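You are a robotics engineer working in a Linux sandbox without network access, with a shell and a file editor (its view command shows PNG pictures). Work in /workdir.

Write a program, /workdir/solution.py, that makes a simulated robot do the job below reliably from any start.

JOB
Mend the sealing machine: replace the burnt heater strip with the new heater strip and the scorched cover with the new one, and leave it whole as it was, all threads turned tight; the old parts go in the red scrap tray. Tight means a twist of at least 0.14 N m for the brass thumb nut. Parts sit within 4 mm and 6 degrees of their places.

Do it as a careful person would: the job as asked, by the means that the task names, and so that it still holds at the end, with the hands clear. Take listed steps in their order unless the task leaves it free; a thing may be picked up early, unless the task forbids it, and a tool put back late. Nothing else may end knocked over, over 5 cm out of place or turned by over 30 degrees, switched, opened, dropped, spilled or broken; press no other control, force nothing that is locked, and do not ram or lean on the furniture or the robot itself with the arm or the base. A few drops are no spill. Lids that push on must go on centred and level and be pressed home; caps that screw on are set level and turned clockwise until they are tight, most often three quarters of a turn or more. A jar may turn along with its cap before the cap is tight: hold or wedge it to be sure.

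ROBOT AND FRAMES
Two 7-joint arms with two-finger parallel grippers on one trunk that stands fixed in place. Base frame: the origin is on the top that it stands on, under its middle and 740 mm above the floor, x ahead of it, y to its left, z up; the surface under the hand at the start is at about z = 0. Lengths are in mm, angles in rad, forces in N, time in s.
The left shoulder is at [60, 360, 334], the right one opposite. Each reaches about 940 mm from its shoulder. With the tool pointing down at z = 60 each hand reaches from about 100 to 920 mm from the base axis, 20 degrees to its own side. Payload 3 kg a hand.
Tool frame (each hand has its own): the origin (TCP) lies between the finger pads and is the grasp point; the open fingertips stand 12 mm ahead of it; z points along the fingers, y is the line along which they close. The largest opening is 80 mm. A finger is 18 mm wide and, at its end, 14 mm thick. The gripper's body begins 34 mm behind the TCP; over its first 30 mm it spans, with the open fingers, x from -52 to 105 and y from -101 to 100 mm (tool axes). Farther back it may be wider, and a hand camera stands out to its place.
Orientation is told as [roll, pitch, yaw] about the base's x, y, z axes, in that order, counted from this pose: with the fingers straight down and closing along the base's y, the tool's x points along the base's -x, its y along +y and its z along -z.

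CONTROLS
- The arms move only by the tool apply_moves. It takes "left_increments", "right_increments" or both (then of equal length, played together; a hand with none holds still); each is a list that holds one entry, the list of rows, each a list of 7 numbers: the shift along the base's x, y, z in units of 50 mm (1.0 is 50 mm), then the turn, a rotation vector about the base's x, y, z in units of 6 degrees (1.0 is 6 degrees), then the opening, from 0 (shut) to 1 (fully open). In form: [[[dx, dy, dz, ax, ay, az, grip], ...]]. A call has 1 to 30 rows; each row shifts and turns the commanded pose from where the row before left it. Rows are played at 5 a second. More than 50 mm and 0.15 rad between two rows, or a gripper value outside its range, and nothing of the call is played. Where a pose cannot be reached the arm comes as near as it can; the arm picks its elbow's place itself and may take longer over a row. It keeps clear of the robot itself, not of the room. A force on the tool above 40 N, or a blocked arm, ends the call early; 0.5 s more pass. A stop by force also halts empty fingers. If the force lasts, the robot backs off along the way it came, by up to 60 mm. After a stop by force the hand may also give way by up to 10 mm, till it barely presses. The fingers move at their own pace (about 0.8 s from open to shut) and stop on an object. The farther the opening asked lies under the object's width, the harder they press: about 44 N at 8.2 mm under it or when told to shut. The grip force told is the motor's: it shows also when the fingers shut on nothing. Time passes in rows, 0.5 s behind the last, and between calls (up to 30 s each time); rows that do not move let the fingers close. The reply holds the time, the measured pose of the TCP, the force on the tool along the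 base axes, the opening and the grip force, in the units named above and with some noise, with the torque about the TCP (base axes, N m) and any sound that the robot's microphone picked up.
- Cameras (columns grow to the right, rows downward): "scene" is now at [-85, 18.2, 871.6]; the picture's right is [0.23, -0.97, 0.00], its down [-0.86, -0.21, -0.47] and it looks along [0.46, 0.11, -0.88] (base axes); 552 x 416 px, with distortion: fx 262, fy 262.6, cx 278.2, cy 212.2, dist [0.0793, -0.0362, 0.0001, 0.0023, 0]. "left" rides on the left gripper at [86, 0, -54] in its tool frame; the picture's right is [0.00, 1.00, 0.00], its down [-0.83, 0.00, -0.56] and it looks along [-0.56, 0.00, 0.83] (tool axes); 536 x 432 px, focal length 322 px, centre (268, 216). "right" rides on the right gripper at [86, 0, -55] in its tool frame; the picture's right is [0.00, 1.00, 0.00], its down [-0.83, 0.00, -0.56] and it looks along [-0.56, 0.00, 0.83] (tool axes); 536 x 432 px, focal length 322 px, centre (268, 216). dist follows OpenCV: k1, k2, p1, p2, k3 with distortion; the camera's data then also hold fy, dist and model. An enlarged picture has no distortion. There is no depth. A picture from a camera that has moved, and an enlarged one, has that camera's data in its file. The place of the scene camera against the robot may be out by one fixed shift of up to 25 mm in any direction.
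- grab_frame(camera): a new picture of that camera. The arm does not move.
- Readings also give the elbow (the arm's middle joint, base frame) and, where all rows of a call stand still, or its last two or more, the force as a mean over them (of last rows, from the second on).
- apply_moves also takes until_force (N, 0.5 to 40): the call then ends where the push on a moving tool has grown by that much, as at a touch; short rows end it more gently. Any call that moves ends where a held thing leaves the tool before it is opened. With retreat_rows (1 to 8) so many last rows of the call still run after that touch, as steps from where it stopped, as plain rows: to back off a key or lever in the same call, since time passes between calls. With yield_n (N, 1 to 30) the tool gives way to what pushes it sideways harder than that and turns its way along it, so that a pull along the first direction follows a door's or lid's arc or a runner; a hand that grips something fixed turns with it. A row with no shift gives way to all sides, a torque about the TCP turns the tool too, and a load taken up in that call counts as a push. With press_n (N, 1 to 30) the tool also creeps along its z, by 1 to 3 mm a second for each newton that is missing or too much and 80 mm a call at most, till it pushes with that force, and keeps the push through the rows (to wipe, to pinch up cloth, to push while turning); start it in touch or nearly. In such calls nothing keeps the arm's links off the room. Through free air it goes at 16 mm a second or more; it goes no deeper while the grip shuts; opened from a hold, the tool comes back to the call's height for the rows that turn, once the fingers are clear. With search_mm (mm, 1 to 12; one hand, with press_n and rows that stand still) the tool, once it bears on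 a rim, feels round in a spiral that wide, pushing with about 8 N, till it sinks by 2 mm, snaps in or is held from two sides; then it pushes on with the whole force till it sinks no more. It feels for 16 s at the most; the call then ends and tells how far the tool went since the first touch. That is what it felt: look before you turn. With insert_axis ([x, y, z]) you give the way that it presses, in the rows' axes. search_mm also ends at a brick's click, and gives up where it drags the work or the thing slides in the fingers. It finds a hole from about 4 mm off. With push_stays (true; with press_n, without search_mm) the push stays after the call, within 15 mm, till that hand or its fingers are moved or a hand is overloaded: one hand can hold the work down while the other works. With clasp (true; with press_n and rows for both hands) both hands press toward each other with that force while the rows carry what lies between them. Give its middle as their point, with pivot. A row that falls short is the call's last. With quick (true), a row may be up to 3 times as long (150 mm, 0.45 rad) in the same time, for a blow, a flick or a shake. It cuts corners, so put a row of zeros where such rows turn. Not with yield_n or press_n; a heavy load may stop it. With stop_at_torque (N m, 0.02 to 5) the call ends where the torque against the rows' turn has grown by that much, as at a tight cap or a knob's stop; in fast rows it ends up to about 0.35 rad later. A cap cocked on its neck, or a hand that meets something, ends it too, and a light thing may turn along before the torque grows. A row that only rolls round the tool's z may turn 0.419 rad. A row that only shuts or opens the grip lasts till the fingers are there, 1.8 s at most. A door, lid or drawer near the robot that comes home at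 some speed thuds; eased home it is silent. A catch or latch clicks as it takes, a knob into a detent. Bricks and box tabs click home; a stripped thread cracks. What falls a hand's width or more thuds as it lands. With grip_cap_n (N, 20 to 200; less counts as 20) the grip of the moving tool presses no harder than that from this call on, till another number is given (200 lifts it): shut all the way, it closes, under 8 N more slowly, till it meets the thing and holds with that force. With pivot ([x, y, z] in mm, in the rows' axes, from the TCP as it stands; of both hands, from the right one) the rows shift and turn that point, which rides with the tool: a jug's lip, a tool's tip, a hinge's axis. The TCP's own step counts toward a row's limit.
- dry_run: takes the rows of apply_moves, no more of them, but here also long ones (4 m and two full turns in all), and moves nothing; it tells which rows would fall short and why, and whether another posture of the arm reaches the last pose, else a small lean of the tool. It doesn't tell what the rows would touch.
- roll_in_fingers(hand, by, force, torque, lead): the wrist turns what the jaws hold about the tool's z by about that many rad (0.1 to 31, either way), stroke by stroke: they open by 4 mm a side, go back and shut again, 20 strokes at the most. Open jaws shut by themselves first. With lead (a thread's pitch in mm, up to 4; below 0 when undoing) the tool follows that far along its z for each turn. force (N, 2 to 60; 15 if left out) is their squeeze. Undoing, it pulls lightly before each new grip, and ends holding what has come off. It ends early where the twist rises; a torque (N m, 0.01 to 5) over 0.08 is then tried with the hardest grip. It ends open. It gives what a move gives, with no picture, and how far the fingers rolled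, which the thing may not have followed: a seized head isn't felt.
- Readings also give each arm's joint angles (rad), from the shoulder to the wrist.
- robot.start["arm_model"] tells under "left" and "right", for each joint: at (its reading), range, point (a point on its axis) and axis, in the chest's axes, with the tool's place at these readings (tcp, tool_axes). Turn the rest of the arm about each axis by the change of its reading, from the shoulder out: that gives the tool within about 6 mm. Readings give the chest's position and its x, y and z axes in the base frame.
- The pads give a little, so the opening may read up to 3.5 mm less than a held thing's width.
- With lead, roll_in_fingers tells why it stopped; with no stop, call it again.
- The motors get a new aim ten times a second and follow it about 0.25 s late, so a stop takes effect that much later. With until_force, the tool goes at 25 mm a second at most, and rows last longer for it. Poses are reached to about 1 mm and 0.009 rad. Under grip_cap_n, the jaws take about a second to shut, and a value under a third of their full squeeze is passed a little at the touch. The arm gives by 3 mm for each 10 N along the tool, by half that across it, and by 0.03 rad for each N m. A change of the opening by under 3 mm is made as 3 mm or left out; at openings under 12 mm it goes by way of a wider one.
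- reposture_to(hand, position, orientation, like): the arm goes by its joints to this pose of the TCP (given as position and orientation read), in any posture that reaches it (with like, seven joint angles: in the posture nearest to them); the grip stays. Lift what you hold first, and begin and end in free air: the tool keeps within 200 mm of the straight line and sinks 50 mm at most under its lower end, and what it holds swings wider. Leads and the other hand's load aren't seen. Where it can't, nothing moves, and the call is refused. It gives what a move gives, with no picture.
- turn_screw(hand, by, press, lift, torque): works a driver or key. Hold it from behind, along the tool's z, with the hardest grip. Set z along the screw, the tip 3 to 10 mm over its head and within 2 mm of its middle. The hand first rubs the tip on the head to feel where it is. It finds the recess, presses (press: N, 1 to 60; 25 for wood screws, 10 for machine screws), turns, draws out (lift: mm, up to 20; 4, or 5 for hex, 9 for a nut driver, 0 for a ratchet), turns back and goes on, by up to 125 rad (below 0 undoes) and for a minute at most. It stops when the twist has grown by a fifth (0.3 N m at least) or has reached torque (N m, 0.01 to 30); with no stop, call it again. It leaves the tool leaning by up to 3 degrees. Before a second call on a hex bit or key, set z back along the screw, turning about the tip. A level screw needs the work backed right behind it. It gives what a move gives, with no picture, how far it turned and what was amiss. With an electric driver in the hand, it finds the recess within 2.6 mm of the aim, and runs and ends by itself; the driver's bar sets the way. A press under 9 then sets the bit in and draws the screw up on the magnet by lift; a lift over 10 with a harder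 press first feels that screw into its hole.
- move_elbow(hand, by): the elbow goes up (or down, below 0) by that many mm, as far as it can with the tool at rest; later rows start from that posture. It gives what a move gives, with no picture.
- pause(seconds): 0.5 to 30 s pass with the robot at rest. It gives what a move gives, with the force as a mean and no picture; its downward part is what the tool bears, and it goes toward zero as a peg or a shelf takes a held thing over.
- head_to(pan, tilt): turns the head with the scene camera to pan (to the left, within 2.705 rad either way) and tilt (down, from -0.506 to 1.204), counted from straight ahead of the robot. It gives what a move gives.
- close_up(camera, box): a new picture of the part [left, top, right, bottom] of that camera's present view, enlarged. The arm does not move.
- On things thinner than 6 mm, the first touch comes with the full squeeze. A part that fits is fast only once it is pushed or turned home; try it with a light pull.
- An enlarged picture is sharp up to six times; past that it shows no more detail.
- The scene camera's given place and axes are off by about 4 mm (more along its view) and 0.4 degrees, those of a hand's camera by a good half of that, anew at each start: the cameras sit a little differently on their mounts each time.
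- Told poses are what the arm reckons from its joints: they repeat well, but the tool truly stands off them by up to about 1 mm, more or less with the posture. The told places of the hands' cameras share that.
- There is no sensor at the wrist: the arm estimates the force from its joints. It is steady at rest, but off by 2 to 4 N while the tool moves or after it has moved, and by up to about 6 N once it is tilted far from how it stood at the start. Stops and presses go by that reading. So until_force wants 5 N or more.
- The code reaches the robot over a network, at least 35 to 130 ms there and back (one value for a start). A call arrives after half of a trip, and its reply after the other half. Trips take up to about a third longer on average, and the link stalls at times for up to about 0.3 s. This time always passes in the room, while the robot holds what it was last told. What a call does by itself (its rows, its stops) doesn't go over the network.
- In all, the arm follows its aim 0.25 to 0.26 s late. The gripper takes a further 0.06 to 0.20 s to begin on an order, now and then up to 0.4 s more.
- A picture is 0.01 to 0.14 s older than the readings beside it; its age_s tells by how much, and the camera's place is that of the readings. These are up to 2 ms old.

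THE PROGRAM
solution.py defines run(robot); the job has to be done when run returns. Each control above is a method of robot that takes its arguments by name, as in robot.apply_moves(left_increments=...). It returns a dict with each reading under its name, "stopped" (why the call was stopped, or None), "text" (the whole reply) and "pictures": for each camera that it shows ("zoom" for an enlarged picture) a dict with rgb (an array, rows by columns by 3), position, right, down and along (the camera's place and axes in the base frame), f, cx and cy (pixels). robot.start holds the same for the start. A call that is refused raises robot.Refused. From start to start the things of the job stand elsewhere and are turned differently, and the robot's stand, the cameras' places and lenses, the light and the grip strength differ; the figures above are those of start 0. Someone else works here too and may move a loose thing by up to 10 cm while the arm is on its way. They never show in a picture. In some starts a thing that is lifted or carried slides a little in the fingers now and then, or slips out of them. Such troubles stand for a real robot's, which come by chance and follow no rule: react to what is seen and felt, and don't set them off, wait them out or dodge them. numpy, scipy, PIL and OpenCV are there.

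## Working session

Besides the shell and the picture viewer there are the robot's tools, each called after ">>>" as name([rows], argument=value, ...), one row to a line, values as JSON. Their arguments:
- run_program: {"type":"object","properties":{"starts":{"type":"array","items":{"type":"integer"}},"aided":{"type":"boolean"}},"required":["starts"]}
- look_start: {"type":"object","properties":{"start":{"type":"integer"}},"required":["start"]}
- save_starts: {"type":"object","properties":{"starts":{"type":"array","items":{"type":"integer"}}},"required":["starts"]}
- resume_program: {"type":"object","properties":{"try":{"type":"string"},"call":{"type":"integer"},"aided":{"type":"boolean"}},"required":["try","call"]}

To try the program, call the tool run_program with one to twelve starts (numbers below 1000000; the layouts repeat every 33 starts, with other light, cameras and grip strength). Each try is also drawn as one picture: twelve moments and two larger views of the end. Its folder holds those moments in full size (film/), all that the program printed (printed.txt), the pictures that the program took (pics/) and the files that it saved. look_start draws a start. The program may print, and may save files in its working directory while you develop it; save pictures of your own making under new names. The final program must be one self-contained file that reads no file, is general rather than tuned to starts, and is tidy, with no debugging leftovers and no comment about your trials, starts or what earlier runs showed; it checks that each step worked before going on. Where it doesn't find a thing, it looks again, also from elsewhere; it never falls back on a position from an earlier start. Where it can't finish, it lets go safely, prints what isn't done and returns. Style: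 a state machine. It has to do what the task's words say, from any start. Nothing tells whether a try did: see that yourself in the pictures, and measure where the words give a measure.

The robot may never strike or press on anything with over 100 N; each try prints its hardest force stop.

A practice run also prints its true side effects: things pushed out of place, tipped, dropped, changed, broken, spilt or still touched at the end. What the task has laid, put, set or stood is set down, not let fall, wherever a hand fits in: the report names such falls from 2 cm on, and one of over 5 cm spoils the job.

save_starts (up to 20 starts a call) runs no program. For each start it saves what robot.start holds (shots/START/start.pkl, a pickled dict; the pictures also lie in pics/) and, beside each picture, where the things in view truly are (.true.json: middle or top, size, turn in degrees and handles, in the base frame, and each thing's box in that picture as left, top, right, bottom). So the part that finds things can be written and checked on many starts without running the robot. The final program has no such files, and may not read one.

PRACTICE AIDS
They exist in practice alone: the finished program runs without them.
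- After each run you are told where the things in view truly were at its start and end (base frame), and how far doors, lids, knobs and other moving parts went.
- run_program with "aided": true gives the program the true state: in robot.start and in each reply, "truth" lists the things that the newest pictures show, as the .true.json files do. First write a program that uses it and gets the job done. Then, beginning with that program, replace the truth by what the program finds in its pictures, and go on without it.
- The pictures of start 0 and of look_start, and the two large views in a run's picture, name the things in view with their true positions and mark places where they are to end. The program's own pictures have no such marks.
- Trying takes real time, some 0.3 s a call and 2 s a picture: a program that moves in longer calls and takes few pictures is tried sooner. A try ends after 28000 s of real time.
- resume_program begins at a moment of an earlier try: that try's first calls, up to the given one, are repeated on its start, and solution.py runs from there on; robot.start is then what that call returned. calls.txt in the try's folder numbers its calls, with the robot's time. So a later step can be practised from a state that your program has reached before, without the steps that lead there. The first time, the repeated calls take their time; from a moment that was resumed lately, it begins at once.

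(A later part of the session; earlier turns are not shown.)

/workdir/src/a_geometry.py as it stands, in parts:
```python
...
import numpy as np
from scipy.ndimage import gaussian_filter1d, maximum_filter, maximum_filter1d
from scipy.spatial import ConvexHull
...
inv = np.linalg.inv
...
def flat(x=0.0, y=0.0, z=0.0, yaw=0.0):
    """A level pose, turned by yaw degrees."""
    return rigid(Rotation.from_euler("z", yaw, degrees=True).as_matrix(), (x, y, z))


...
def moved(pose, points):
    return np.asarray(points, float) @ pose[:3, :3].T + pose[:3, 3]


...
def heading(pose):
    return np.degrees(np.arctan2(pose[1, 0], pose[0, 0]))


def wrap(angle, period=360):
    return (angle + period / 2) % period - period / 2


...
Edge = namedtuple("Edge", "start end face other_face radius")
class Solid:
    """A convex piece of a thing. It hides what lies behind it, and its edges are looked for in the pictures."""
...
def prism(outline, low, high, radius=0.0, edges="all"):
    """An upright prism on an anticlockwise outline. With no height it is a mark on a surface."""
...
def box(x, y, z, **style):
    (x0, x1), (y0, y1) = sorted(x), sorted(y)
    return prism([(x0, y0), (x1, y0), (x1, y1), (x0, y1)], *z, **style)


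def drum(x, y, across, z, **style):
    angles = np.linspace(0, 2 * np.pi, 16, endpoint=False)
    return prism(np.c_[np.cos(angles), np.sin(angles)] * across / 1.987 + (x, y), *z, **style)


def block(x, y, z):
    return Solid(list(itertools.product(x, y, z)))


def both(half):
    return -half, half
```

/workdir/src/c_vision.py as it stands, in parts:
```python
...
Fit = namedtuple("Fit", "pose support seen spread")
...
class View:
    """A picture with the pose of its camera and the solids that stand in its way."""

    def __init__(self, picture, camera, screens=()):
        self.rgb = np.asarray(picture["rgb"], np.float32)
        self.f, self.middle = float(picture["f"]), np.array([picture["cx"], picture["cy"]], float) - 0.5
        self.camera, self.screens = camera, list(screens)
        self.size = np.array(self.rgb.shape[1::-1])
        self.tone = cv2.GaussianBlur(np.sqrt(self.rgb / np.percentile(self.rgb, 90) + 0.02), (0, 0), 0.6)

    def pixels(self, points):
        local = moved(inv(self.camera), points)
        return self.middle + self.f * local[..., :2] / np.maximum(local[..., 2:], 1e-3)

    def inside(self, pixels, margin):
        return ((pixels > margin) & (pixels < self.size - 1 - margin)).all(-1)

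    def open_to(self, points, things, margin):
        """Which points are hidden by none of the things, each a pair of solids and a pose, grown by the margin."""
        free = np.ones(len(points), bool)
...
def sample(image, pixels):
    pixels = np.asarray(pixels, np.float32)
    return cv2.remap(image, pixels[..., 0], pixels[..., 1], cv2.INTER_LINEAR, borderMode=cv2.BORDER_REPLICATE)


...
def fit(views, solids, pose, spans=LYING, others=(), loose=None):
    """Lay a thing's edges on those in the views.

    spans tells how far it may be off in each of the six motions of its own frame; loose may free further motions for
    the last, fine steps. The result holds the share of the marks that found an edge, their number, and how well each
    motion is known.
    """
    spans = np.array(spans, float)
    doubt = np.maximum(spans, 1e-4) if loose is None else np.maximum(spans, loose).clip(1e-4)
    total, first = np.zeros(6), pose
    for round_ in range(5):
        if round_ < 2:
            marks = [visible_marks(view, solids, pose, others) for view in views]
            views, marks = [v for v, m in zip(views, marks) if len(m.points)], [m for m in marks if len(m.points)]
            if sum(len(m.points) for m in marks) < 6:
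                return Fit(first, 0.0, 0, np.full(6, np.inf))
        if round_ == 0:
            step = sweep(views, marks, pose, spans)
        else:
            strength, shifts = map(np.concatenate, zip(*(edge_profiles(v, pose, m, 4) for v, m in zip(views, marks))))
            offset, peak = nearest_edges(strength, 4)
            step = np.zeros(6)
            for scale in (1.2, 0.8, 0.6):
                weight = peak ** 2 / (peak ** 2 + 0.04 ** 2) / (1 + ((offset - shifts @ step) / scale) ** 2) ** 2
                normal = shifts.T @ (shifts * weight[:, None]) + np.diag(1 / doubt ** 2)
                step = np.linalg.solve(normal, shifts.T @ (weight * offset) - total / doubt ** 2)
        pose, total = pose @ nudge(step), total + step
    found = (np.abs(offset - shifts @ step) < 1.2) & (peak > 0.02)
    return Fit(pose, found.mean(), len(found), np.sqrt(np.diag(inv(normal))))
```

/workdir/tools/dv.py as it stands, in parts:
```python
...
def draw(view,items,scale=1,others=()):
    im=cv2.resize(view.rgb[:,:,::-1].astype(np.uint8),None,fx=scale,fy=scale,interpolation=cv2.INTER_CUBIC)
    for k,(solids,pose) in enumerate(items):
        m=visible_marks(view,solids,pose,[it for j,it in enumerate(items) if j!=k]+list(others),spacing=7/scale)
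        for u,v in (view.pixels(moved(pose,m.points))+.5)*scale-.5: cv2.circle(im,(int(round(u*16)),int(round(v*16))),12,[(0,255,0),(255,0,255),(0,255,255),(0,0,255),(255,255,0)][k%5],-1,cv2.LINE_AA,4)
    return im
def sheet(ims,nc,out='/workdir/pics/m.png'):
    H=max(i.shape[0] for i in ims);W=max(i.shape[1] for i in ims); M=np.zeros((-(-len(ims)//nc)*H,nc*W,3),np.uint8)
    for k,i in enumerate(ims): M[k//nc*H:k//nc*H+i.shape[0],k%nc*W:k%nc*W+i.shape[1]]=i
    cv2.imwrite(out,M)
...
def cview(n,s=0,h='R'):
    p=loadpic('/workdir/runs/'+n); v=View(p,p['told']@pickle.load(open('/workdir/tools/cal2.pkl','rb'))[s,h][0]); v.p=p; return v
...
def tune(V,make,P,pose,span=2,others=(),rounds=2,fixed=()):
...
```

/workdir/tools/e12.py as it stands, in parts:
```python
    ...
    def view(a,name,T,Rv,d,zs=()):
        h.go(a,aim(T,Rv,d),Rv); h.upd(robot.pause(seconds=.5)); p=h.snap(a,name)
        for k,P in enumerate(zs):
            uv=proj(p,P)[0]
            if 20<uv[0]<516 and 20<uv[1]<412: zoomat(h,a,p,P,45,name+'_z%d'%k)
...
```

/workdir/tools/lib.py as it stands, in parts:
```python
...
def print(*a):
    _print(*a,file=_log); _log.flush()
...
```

View /workdir/pics/m.png

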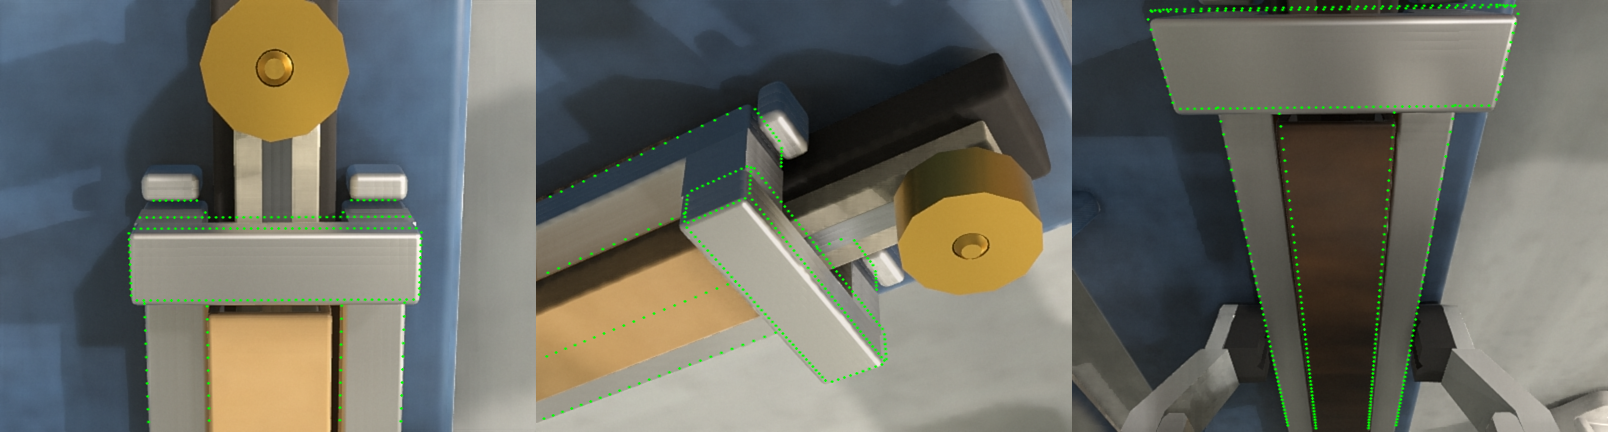

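```bash
cd /workdir/tools; cat > geo4.py <<'E'
from dv import *
cov=lambda p:[box(both(p['L']),both(p['w']),(p['t'],p['z']),radius=p['r']),box(both(p['L']),both(p['W']),(0,p['t']))]
P=dict(L=86,w=10.5,W=21,t=2,z=18,r=.3)
V=[cview('017_start0/'+n,0,'L') for n in('k0','k1','k4')]+[cview('015_start0/'+n,0,'L') for n in('Lsp1','Lp0')]+[cview('015_start0/c0'),cview('020_start0/g2')]
K=flat(258,510,6,-3); C=flat(260.3,142.2,52,93.5); Q=[K,K,C,K,K,C,C]
for it in range(2):
    Q=[fit([v],cov(P),q,(2,2,0,0,0,1),loose=(0,0,.5,0,0,0)).pose for v,q in zip(V,Q)]; tune(V[:6],cov,P,Q,rounds=1,span=1,fixed=('L','z'))
ims=[draw(V[i],[(cov(P),Q[i])]) for i in(0,)]
st=lambda p:[box(both(136),both(p['w']),(0,5),radius=p['r']),box(both(p['bl']),both(p['bw']),(5,5))]+[drum(s*128,0,p['d'],(5,5)) for s in(-1,1)]
P=dict(w=7,r=0,bl=123.5,bw=2.5,d=6.7)
V=[cview('015_start0/'+n,0,'L') for n in('Lsp1','Lp0','Lp1')]+[cview('017_start0/s1',0,'L'),cview('017_start0/q0'),cview('017_start0/nhz0')]
K=flat(255,448,18,-3); C=flat(260.3,142.5,62,93.5); Q=[K,K,K,C,C,C]
for it in range(2):
    Q=[fit([v],st(P),q,(2,2,0,0,0,1),loose=(0,0,.5,0,0,0)).pose for v,q in zip(V,Q)]; tune(V,st,P,Q,rounds=1,span=1)
print(np.array([[*q[:3,3],heading(q)] for q in Q]).T)
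ims+=[draw(V[1],[(st(P),Q[1])])]
nut=lambda p:[drum(0,0,p['D'],(0,14)),drum(0,0,p['d'],(14,14))]
P=dict(D=21.7,d=5.6); V=[cview('015_start0/'+n) for n in('top','front_z','nt1')]+[cview('017_start0/q0')]; Q=[flat(320,20,52)]*4
for it in range(2):
    Q=[fit([v],nut(P),q,(2,2,0,0,0,0),loose=(0,0,.5,0,0,0)).pose for v,q in zip(V,Q)]; tune(V,nut,P,Q,rounds=1,span=1)
print(np.array([[*q[:3,3]] for q in Q]).T)
def rr(a,b,c,n=4): return [((a-c)*np.sign(np.cos(t0+.1))+c*np.cos(t),(b-c)*np.sign(np.sin(t0+.1))+c*np.sin(t)) for t0 in np.arange(4)*np.pi/2 for t in t0+np.linspace(0,np.pi/2,n)]
tray=lambda p:[prism(rr(p['L'],p['W'],p['c']),0,p['z'],edges='top')]
P=dict(L=155,W=75,c=15,z=22); V=[cview('015_start0/'+n) for n in('Rs0','t2','Rc0')]+[cview('015_start0/Lc6',0,'L')]; Q=[flat(281,-158,0,-2)]*4
tune(V,tray,P,Q,rounds=2,span=3)
ims+=[draw(V[0],[(tray(P),Q[0])])]
sheet(ims,3)
E
time python geo4.py
```

```text
{'L': 86, 'w': 10.54, 'W': 21.04, 't': 1.92, 'z': 18, 'r': 0.94}
{'L': 86, 'w': 10.58, 'W': 21.04, 't': 1.84, 'z': 18, 'r': 0.94}
{'w': 7.04, 'r': 0.92, 'bl': 122.98, 'bw': 2.5, 'd': 6.62}
{'w': 7.16, 'r': 0.92, 'bl': 122.9, 'bw': 2.46, 'd': 6.46}
[[254.3  253.83 253.64 260.1  259.9  259.43]
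 [448.92 448.75 448.22 143.18 142.13 143.37]
 [ 18.05  18.29  18.05  62.52  62.59  62.29]
 [ -2.87  -2.81  -2.71  93.35  93.48  93.69]]
{'D': 21.74, 'd': 5.12}
{'D': 21.7, 'd': 5.08}
[[319.19 320.05 320.05 319.78]
 [ 20.98  20.43  20.26  20.57]
 [ 52.05  51.74  52.19  52.13]]
{'L': 154.19, 'W': 74.52, 'c': 16.11, 'z': 21.76}
real	0m7.315s
user	0m7.864s
sys	0m0.092s
```

View /workdir/pics/m.png

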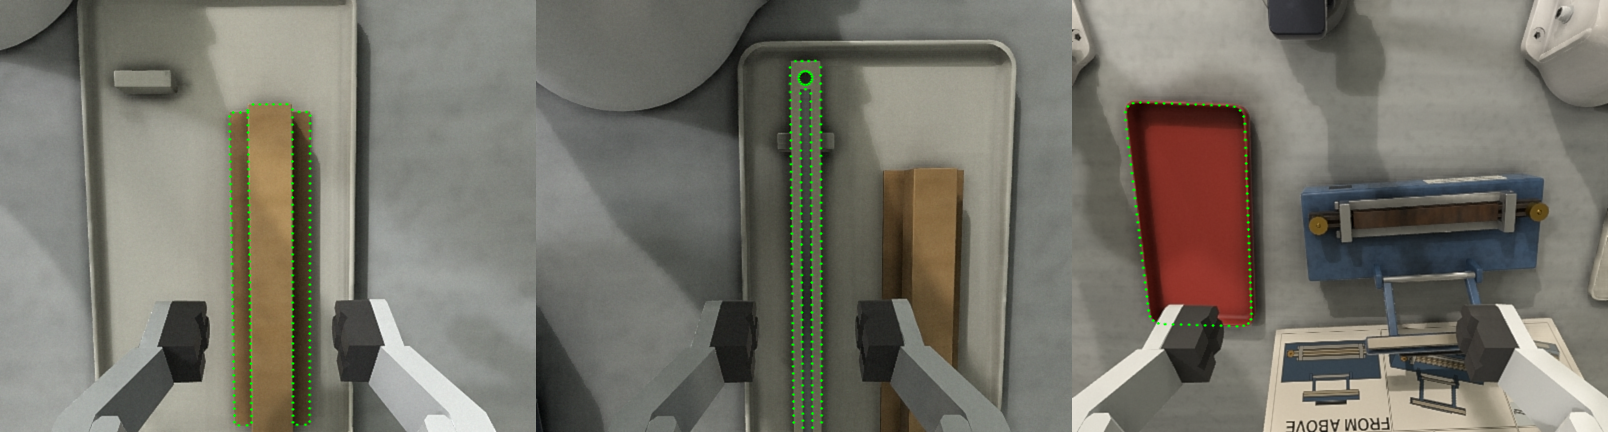

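```bash
cd /workdir/tools; cat > col.py <<'E'
from dv import *
def ch(rgb):
    l=np.log(rgb+4.); return np.stack([l[...,0]-l[...,1],l[...,2]-l[...,1],l[...,1]],-1)
def at(v,pose,pts): 
    uv=v.pixels(moved(pose,pts)); uv=uv[v.inside(uv,2)]
    return np.median(ch(sample(v.rgb,uv[:,None])[:,0]),0) if len(uv) else np.full(3,np.nan)
line=lambda L,y,z:[(x,y,z) for x in np.linspace(-L,L,15)]
for s in(0,3,14,24):
    for n,h in(('Rs0','R'),('Rc3','R'),('f3','R'),('Lsp0','L'),('Lsp1','L'),('Lc1','L')):
        v=cview(f'015_start{s}/{n}',s,h); w=np.median(ch(v.rgb[:300]).reshape(-1,3),0); T={t['name']:t for t in v.p['truth'] if 'centre' in t and 'yaw' in t}
        P=lambda k,z=0:flat(*T[k]['centre'][:2],z,T[k]['yaw']); o=[]
        if n in('Rs0','Rc3','Lc1'): o+=[('blue',at(v,P('bar sealer'),line(130,15,52))),('brass',at(v,P('brass thumb nut'),[(6,0,81),(-6,0,81),(0,6,81),(0,-6,81)])),('oldcov',at(v,P('scorched cover'),line(70,0,70)))]
        if n=='Rs0': o+=[('red',at(v,P('red scrap tray'),line(50,0,6)))]
        if n=='f3': o+=[('frame',at(v,P('clip frame'),line(80,18,8)))]
        if n[:3]=='Lsp': o+=[('tan',at(v,P('new cover'),line(70,0,24))),('beige',at(v,P('new heater strip'),line(110,4.7,23)+line(110,-4.7,23))),('band',at(v,P('new heater strip'),line(110,0,23))),('stray',at(v,P('new heater strip'),line(70,-25,6)))]
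        if n in('Rs0','Lsp0'): W=w
        print(s,n,w,' '.join(f'{k}{x-W}' for k,x in o))
E
python col.py
```

```text
0 Rs0 [ 0.01 -0.07  4.76] blue[-0.22  0.24 -0.67] brass[ 0.24 -0.86 -0.29] oldcov[ 0.25 -0.23 -0.93] red[ 0.95 -0.13 -0.84]
0 Rc3 [ 0.01 -0.07  4.93] blue[-0.22  0.24 -0.47] brass[ 0.26 -0.84 -0.07] oldcov[ 0.25 -0.23 -0.72]
0 f3 [ 0.02 -0.12  4.91] frame[ 0.02 -0.01  0.13]
0 Lsp0 [-0.01 -0.04  4.97] tan[ 0.22 -0.37 -0.14] beige[ 0.04 -0.08  0.15] band[ 0.02 -0.08 -0.72] stray[ 0.02 -0.05 -0.02]
0 Lsp1 [-0.01 -0.04  4.97] tan[ 0.23 -0.38 -0.16] beige[ 0.04 -0.09  0.13] band[-0.   -0.02 -0.74] stray[ 0.02 -0.06 -0.04]
0 Lc1 [-0.02 -0.02  4.91] blue[-0.21  0.23 -0.6 ] brass[nan nan nan] oldcov[ 0.23 -0.14 -0.79]
3 Rs0 [-0.05  0.    4.74] blue[-0.24  0.26 -0.64] brass[ 0.25 -0.81 -0.3 ] oldcov[ 0.24 -0.22 -0.82] red[ 0.93 -0.11 -0.77]
3 Rc3 [-0.05  0.01  4.85] blue[-0.23  0.25 -0.5 ] brass[ 0.24 -0.81 -0.05] oldcov[ 0.25 -0.21 -0.74]
3 f3 [-0.04 -0.05  4.76] frame[ 0.01 -0.01  0.02]
3 Lsp0 [-0.05 -0.01  4.8 ] tan[ 0.24 -0.35 -0.1 ] beige[ 0.05 -0.08  0.23] band[-0.   -0.04 -0.74] stray[ 0.03 -0.05  0.08]
3 Lsp1 [-0.05 -0.01  4.81] tan[ 0.24 -0.37 -0.13] beige[ 0.05 -0.09  0.22] band[-0.02 -0.   -0.66] stray[ 0.03 -0.04  0.09]
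3 Lc1 [-0.06  0.01  4.75] blue[-0.22  0.25 -0.62] brass[nan nan nan] oldcov[ 0.22 -0.13 -0.76]
14 Rs0 [-0.07  0.03  4.62] blue[-0.24  0.26 -0.67] brass[ 0.23 -0.88 -0.22] oldcov[ 0.24 -0.21 -0.87] red[ 0.94 -0.11 -0.76]
14 Rc3 [-0.07  0.04  4.7 ] blue[-0.24  0.25 -0.47] brass[ 0.24 -0.85 -0.09] oldcov[ 0.28 -0.23 -0.73]
14 f3 [-0.06  0.01  4.78] frame[ 0.01 -0.02  0.15]
14 Lsp0 [-0.07  0.01  4.82] tan[ 0.24 -0.37 -0.09] beige[ 0.06 -0.1   0.37] band[-0.   -0.03 -0.68] stray[ 0.04 -0.05  0.27]
14 Lsp1 [-0.06  0.01  4.83] tan[ 0.24 -0.37 -0.12] beige[ 0.06 -0.1   0.3 ] band[-0.01 -0.   -0.6 ] stray[ 0.04 -0.05  0.32]
14 Lc1 [-0.07  0.02  4.74] blue[-0.21  0.25 -0.56] brass[nan nan nan] oldcov[ 0.21 -0.15 -0.71]
24 Rs0 [-0.04 -0.02  4.5 ] blue[-0.22  0.25 -0.55] brass[ 0.25 -0.83 -0.01] oldcov[ 0.25 -0.2  -0.77] red[ 0.93 -0.13 -0.76]
24 Rc3 [-0.05 -0.01  4.57] blue[-0.23  0.25 -0.45] brass[ 0.25 -0.85 -0.07] oldcov[ 0.27 -0.22 -0.73]
24 f3 [-0.04 -0.05  4.71] frame[ 0.01 -0.01  0.24]
24 Lsp0 [-0.07 -0.02  4.7 ] tan[ 0.24 -0.37 -0.1 ] beige[ 0.05 -0.08  0.33] band[-0.01 -0.03 -0.65] stray[ 0.03 -0.05  0.18]
24 Lsp1 [-0.06 -0.02  4.64] tan[ 0.24 -0.38 -0.2 ] beige[ 0.05 -0.09  0.22] band[-0.02  0.   -0.73] stray[ 0.03 -0.05  0.16]
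24 Lc1 [-0.07 -0.01  4.62] blue[-0.2   0.24 -0.87] brass[nan nan nan] oldcov[ 0.22 -0.16 -0.93]
```

```bash
cd /workdir; cat > src/b_things.py <<'E'
# ----------------------------------------------------------------------------------------------------------- things

SIDES = (-1, 1)
STUD_AT, STUD_TOP, DECK, TRAY_FLOOR, RESTS = 128.0, 81.5, 52.0, 6.0, 18.0
THREAD_PITCH, THREAD_LENGTH = 0.8, 5.0

# Where the fingers take a part: along it toward the camera, above its underside, the tool's lean, the opening
# before, and the opening that is read once they hold it.
Hold = namedtuple("Hold", "along height lean opening width")
# solids give the edges; face is the half length, half width and height of a patch with the thing's own colour, and
# tint is that colour against the table's, as log(red / green) and log(blue / green).
Shape = namedtuple("Shape", "solids face tint grain hold")


class Part:
    def __init__(self, name, shape, seat=None):
        self.name, self.seat = name, seat
        self.solids, self.face, self.tint, self.grain, self.hold = shape
        corners = np.concatenate([solid.corners for solid in self.solids])
        self.bulk = block(*zip(corners.min(0), corners.max(0)))
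        self.length = np.ptp(corners[:, 0])


def rounded_outline(half_length, half_width, corner):
    return [(sx * (half_length - corner) + corner * np.cos(a), sy * (half_width - corner) + corner * np.sin(a))
            for k, (sx, sy) in enumerate([(1, 1), (-1, 1), (-1, -1), (1, -1)])
            for a in np.linspace(k, k + 1, 4) * np.pi / 2]


def strip_shape(tint):
    solids = [box(both(136), both(7), (0, 5)), box(both(123), both(2.5), (5, 5))]
    solids += [drum(s * STUD_AT, 0, 6.6, (5, 5)) for s in SIDES]
    return Shape(solids, (120, 7, 5), tint, 1.4, Hold(33, 8.5, 30, 32, 13.0))


def cover_shape(tint):
    solids = [box(both(86), both(10.5), (2, 18)), box(both(86), both(21), (0, 2))]
    return Shape(solids, (86, 10.5, 18), tint, 1.8, Hold(0, 18.5, 30, 40, 20.3))


def frame_shape():
    solids = [box(both(102), (s * 12.4, s * 23), (0, 8), radius=0.6) for s in SIDES]
    solids += [box((s * 90, s * 102), both(23), (18, 24), radius=0.6, edges="top") for s in SIDES]
    solids += [box((s * 90, s * 102), (t * 12.4, t * 23), (8, 18), edges=None) for s in SIDES for t in SIDES]
    return Shape(solids, None, None, 1.5, Hold(15, 13, 0, 64, 45.4))


def nut_shape():
    return Shape([drum(0, 0, 21.7, (0, 14)), drum(0, 0, 5.2, (14, 14))], (8, 8, 14), (0.25, -0.84), 1.2,
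                 Hold(0, 15, 0, 31, 20.2))


def sealer_shape():
    solids = [box(both(150), (-85, 35), (1.8, DECK), radius=4.1), box(both(88), both(6.1), (DECK, 62))]
    for s in SIDES:
        solids += [box((s * 88, s * 141), both(10.5), (DECK, 62), radius=1), drum(s * STUD_AT, 0, 5, (62, 80)),
                   box((s * 56.3, s * 64), (-63.4, -82.5), (DECK, 88), radius=2)]
        solids += [box((s * 103.5, s * 108), (t * 13.6, t * 23), (DECK, 62), radius=1.3) for t in SIDES]
    return Shape(solids, None, (-0.22, 0.25), 2.6, None)


SCORCHED = (0.24, -0.19)
SEALER = Part("sealer", sealer_shape())
TRAY = Part("scrap tray", Shape([prism(rounded_outline(154.5, 74.5, 16), 0, 22, edges="top")], (150, 70, 22),
                                (0.94, -0.12), 2.6, None))
FRAME = Part("clip frame", frame_shape(), flat(z=54))
OLD_COVER = Part("scorched cover", cover_shape(SCORCHED), flat(z=DECK))
NEW_COVER = Part("new cover", cover_shape((0.24, -0.37)), flat(z=DECK))
OLD_STRIP = Part("burnt strip", strip_shape(None), flat(z=62))
NEW_STRIP = Part("new strip", strip_shape(None), flat(z=62))
RIGHT_NUT = Part("right nut", nut_shape(), flat(-STUD_AT, 0, 67))
LEFT_NUT = Part("left nut", nut_shape(), flat(STUD_AT, 0, 67))
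NUTS = (RIGHT_NUT, LEFT_NUT)
NUT_RESTS = {RIGHT_NUT: flat(-130, -56, DECK), LEFT_NUT: flat(-84, -40, DECK)}

# The sealer's raised arm, and the room that the leaflet on its stand may take up behind it.
SEALER_ARM = [Solid([(s * x, -73 - run + side, 82 + run + side) for x in (43.5, 55) for run in (0, 62)
                     for side in both(5.5)]) for s in SIDES]
SEALER_ARM += [block(both(56), (-77, -69), (78, 86)), block(both(82), (-152, -111), (124, 162))]
LEAFLET_ROOM = Solid([(x, y, z) for x in (-255, 285) for y, z in ((-150, 0), (-235, 280), (-450, 280), (-450, 0))])
# The head's pole, the arms' feet and the room's side, in the base frame.
FIXTURES = [drum(0, 0, 100, (0, 900), edges=None), block((-500, 1200), (690, 900), (0, 1200))]
FIXTURES += [drum(60, s * 360, 170, (0, 440), edges=None) for s in SIDES]

# The hand, in the tool's frame.
PAD_LINES = [((8.69, 9.48, 9.48), (9.09, 9.40, -4.93)), ((7.98, 8.06, -6.09), (-5.95, 8.05, -6.07)),
             ((-7.43, 0.99, -6.27), (-7.36, 7.28, -6.47)), ((8.00, 2.48, 9.98), (8.25, 12.92, 10.15)),
             ((9.02, 14.26, 8.38), (9.00, 14.33, -4.57)), ((9.39, 1.00, -6.00), (9.72, 7.99, -6.24))]
HAND_BODY = [block(both(21), both(101), (-100, -36)), block((-52, -21), both(18), (-84, -47)),
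             block((21, 111), both(20), (-90, -52)), drum(0, 0, 120, (-270, -100), edges=None)]


def pad_lines(opening):
    """The lines on the finger pads by which a hand's camera finds its own place."""
    ends = [(np.array(line) + (0, opening / 2, 0)) * (1, s, 1) for line in PAD_LINES for s in SIDES]
    return [Solid([], [Edge(a, b, np.array([1.0, 0, 0]), np.zeros(3), 0.0) for a, b in ends], opaque=False)]


def fingers(opening):
    half = opening / 2
    tips = [block(both(9), (s * half, s * (half + 14.3)), (-6.3, 12)) for s in SIDES]
    links = [Solid([(x, s * (half + y), z) for x in both(9.5)
                    for y, z in ((8, -6), (16, -5), (32, -22), (32, -36), (14, -36))]) for s in SIDES]
    return tips + links
E
python - <<'E'
s=open('/workdir/src/c_vision.py').read()
s=s.replace('''    """A picture with the pose of its camera and the solids that stand in its way."""

    def __init__(self, picture, camera, screens=()):''','''    """A picture with the pose of its camera, the solids that stand in its way, and the table's colour in it."""

    def __init__(self, picture, camera, screens=(), white=None):''')
s=s.replace('''(0, 0), 0.6)

    def pixels''','''(0, 0), 0.6)
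        logs = np.log(cv2.GaussianBlur(self.rgb, (0, 0), 1.0) + 4)
        hues = logs[..., ::2] - logs[..., 1:2]
        self.white = np.median(hues[:300], axis=(0, 1)) if white is None else white
        self.hues = (hues - self.white).astype(np.float32)

    def likeness(self, tint):
        """From 0 to 1, how near each pixel's colour is to the tint."""
        return np.exp(-((self.hues - tint) ** 2).sum(2) / (2 * (0.05 + 0.15 * np.linalg.norm(tint)) ** 2), dtype="f")

    def pixels''')
s=s.replace('''    found = (np.abs(offset - shifts @ step) < 1.2) & (peak > 0.02)
    return Fit(pose, found.mean(), len(found), np.sqrt(np.diag(inv(normal))))
''','''    found = (np.abs(offset - shifts @ step) < 1.2) & (peak > 0.02)
    crosswise = np.abs(np.concatenate([m.tangents for m in marks])[:, 1]) > 0.7
    support = min(found[group].mean() for group in (crosswise, ~crosswise) if group.sum() >= 3)
    return Fit(pose, support, len(found), np.sqrt(np.diag(inv(normal))))


def face_of(part):
    """Corners of the patch that has the part's colour."""
    if part.face is None:
        return part.solids[0].corners[4:]
    x, y, z = part.face
    return np.array([(-x, -y, z), (x, -y, z), (x, y, z), (-x, y, z)], float)


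def colour_share(view, part, pose, others=()):
    """The share of the part's visible face that has its colour."""
    if part.tint is None:
        return 1.0
    a, b, _, d = face_of(part)
    steps = np.linspace(0.1, 0.9, 9)
    points = moved(pose, [a + i * (b - a) + j * (d - a) + (0, 0, 0.5) for i in steps for j in steps])
    pixels = view.pixels(points)
    pixels = pixels[view.inside(pixels, 1) & view.open_to(points, [*view.screens, *others], 0)]
    return (sample(view.likeness(part.tint), pixels[None]) > 0.2).mean() if len(pixels) > 3 else 1.0


def stencil(count, grain, outlines):
    """Lines (pairs of ends) and filled polygons drawn on a square that wraps round its corner."""
    canvas = np.zeros((count, count), np.uint8)
    for outline in outlines:
        points = np.rint((outline / grain + count // 2) * 16).astype(np.int32)
        if len(points) == 2:
            cv2.line(canvas, *map(tuple, points.tolist()), 255, 1, cv2.LINE_AA, 4)
        else:
            cv2.fillConvexPoly(canvas, points, 255, cv2.LINE_AA, 4)
    return np.fft.ifftshift(canvas).astype(np.float32) / 255


def candidates(view, part, guess, reach, swing, most=6):
    """The likeliest level poses of a part within reach (mm) and swing (degrees) of the guess, and at its height."""
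    grain = part.grain
    count = next_fast_len(int((2 * reach + 1.15 * part.length + 30) / grain))
    axis = (np.arange(count) - count // 2) * grain
    plan = np.stack(np.meshgrid(axis, axis), -1)
    blur = max(0.4 * grain * view.f / np.linalg.norm(view.camera[:3, 3] - guess[:3, 3]), 0.3)

    def from_above(image, height):
        points = np.dstack([plan + guess[:2, 3], np.full((count, count), guess[2, 3] + height)])
        pixels = view.pixels(points)
        free = view.open_to(points[::4, ::4].reshape(-1, 3), view.screens, 2).reshape(points[::4, ::4].shape[:2])
        shown = view.inside(pixels, 2) & free.repeat(4, 0).repeat(4, 1)[:count, :count]
        return sample(cv2.GaussianBlur(image, (0, 0), blur), pixels), shown

    layers = {}
    for edge in (edge for solid in part.solids for edge in solid.edges if edge.face[2] > 0.9):
        if part.length < 30 or np.linalg.norm(edge.end - edge.start) > 15:
            direction = np.angle(complex(*(edge.end - edge.start)[:2])) % np.pi
            layers.setdefault(edge.start[2], {}).setdefault(round(direction, 2), []).append([edge.start, edge.end])
    fields = {}
    for height in layers:
        tone, shown = from_above(view.tone, height)
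        slope = cv2.Sobel(tone, -1, 1, 0) / 8 + 1j * cv2.Sobel(tone, -1, 0, 1) / 8
        fields[height] = fft2(-(slope ** 2).sum(2) / ((np.abs(slope) ** 2).sum(2) + 0.025 ** 2) * shown)
    if part.tint is not None:
        like, shown = from_above(view.likeness(part.tint), face_of(part)[0, 2])
        colour = fft2(np.where(shown, like, 0.2))

    turns = 1 if swing == 0 else int(swing * np.radians(part.length) / grain / 1.5) | 1
    yaws = heading(guess) + np.linspace(-swing, swing, turns)
    scores = []
    for yaw in yaws:
        def drawn(outlines):
            return stencil(count, grain, [moved(flat(yaw=yaw), outline)[:, :2] for outline in outlines])
        patterns = {height: sum(drawn(lines) * np.exp(2j * (direction + np.radians(yaw)), dtype=np.complex64)
                                for direction, lines in groups.items()) for height, groups in layers.items()}
        spectrum = sum(fields[height] * fft2(pattern).conj() for height, pattern in patterns.items())
        spectrum /= sum(np.abs(pattern).sum() for pattern in patterns.values())
        if part.tint is not None:
            face = face_of(part)
            inner = drawn([face])
            ring = drawn([face + 26 * np.sign(face)]) - drawn([face + 14 * np.sign(face)])
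            spectrum += colour * fft2(inner / inner.sum() - 0.6 * ring / ring.sum()).conj()
        scores.append(ifft2(spectrum).real)
    best, yaw_index = np.max(scores, 0), np.argmax(scores, 0)
    peaks = np.argwhere((best == maximum_filter(best, 5)) & (np.linalg.norm(plan, axis=2) < reach))
    peaks = sorted(map(tuple, peaks), key=lambda peak: -best[peak])[:most]
    return [flat(*(plan[peak] + guess[:2, 3]), guess[2, 3], yaws[yaw_index[peak]]) for peak in peaks]
''')
open('/workdir/src/c_vision.py','w').write(s)
s=open('/workdir/src/a_geometry.py').read()
s=s.replace("from scipy.ndimage import gaussian_filter1d, maximum_filter, maximum_filter1d","from scipy.fft import fft2, ifft2, next_fast_len\nfrom scipy.ndimage import gaussian_filter1d, maximum_filter")
open('/workdir/src/a_geometry.py','w').write(s)
E
cd tools; cat > t_search.py <<'E'
from dv import *
import time
NAME={'bar sealer':SEALER,'red scrap tray':TRAY,'clip frame':FRAME,'new cover':NEW_COVER,'new heater strip':NEW_STRIP,'scorched cover':OLD_COVER,'burnt heater strip':OLD_STRIP,'brass thumb nut':RIGHT_NUT}
def tpose(t):
    if t['name']=='bar sealer': return flat(*t['centre'][:2],0,t['yaw']+180)@flat(0,25)
    return flat(*t['centre'][:2],t['foot_top_z'][0],t['yaw']+(90 if 'tray' in t['name'] else 0))
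rng=np.random.default_rng(0)
for s in(0,24):
    W={}
    for n,h,names in(('Rs0','R',['bar sealer','red scrap tray']),('Lsp0','L',['new cover','new heater strip']),('f3','R',['clip frame']),('t2','R',['clip frame','scorched cover','burnt heater strip']),('o2','R',['brass thumb nut'])):
        if s==24 and n in('t2','o2'): continue
        v=cview(f'015_start{s}/{n}',s,h); v=View(v.p,v.camera,[(fingers(v.p['width']),v.p['tool'])],W.get(h)); W[h]=v.white
        for t in v.p['truth']:
            if t['name'] in names and 'centre' in t:
                part=NAME[t['name']]; P=tpose(t); g=flat(*rng.uniform(-60,60,2))@P@flat(yaw=rng.uniform(-20,20)); t0=time.time()
                C=candidates(v,part,g,130,0 if part is RIGHT_NUT else 35); t1=time.time(); o=[]
                for c in C[:4]:
                    r=fit([v],part.solids,c,(4,4,0,0,0,0 if part is RIGHT_NUT else 2),loose=(0,0,1,0,0,0)); e=inv(P)@r.pose
                    o.append(f"{e[:3,3].round(1)} {wrap(heading(e),180):.1f} s{r.support:.2f} n{r.seen} c{colour_share(v,part,r.pose):.2f}")
                print(s,n,t['name'],f'{t1-t0:.2f}s {time.time()-t1:.2f}s',' | '.join(o))
v=cview('015_start0/nh0'); ims=[]
for v in(v,cview('015_start0/Rs0')):
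    im=v.rgb[:,:,::-1].astype(np.uint8).copy()
    for so in fingers(v.p['width']): cv2.polylines(im,[cv2.convexHull(v.pixels(moved(v.p['tool'],so.corners)).astype(np.int32))],True,(0,255,0))
    ims.append(im[250:])
sheet(ims,2)
E
python t_search.py
```

```text
Traceback (most recent call last):
  File "/workdir/tools/t_search.py", line 13, in <module>
    for t in v.p['truth']:
             ^^^
AttributeError: 'View' object has no attribute 'p'
```

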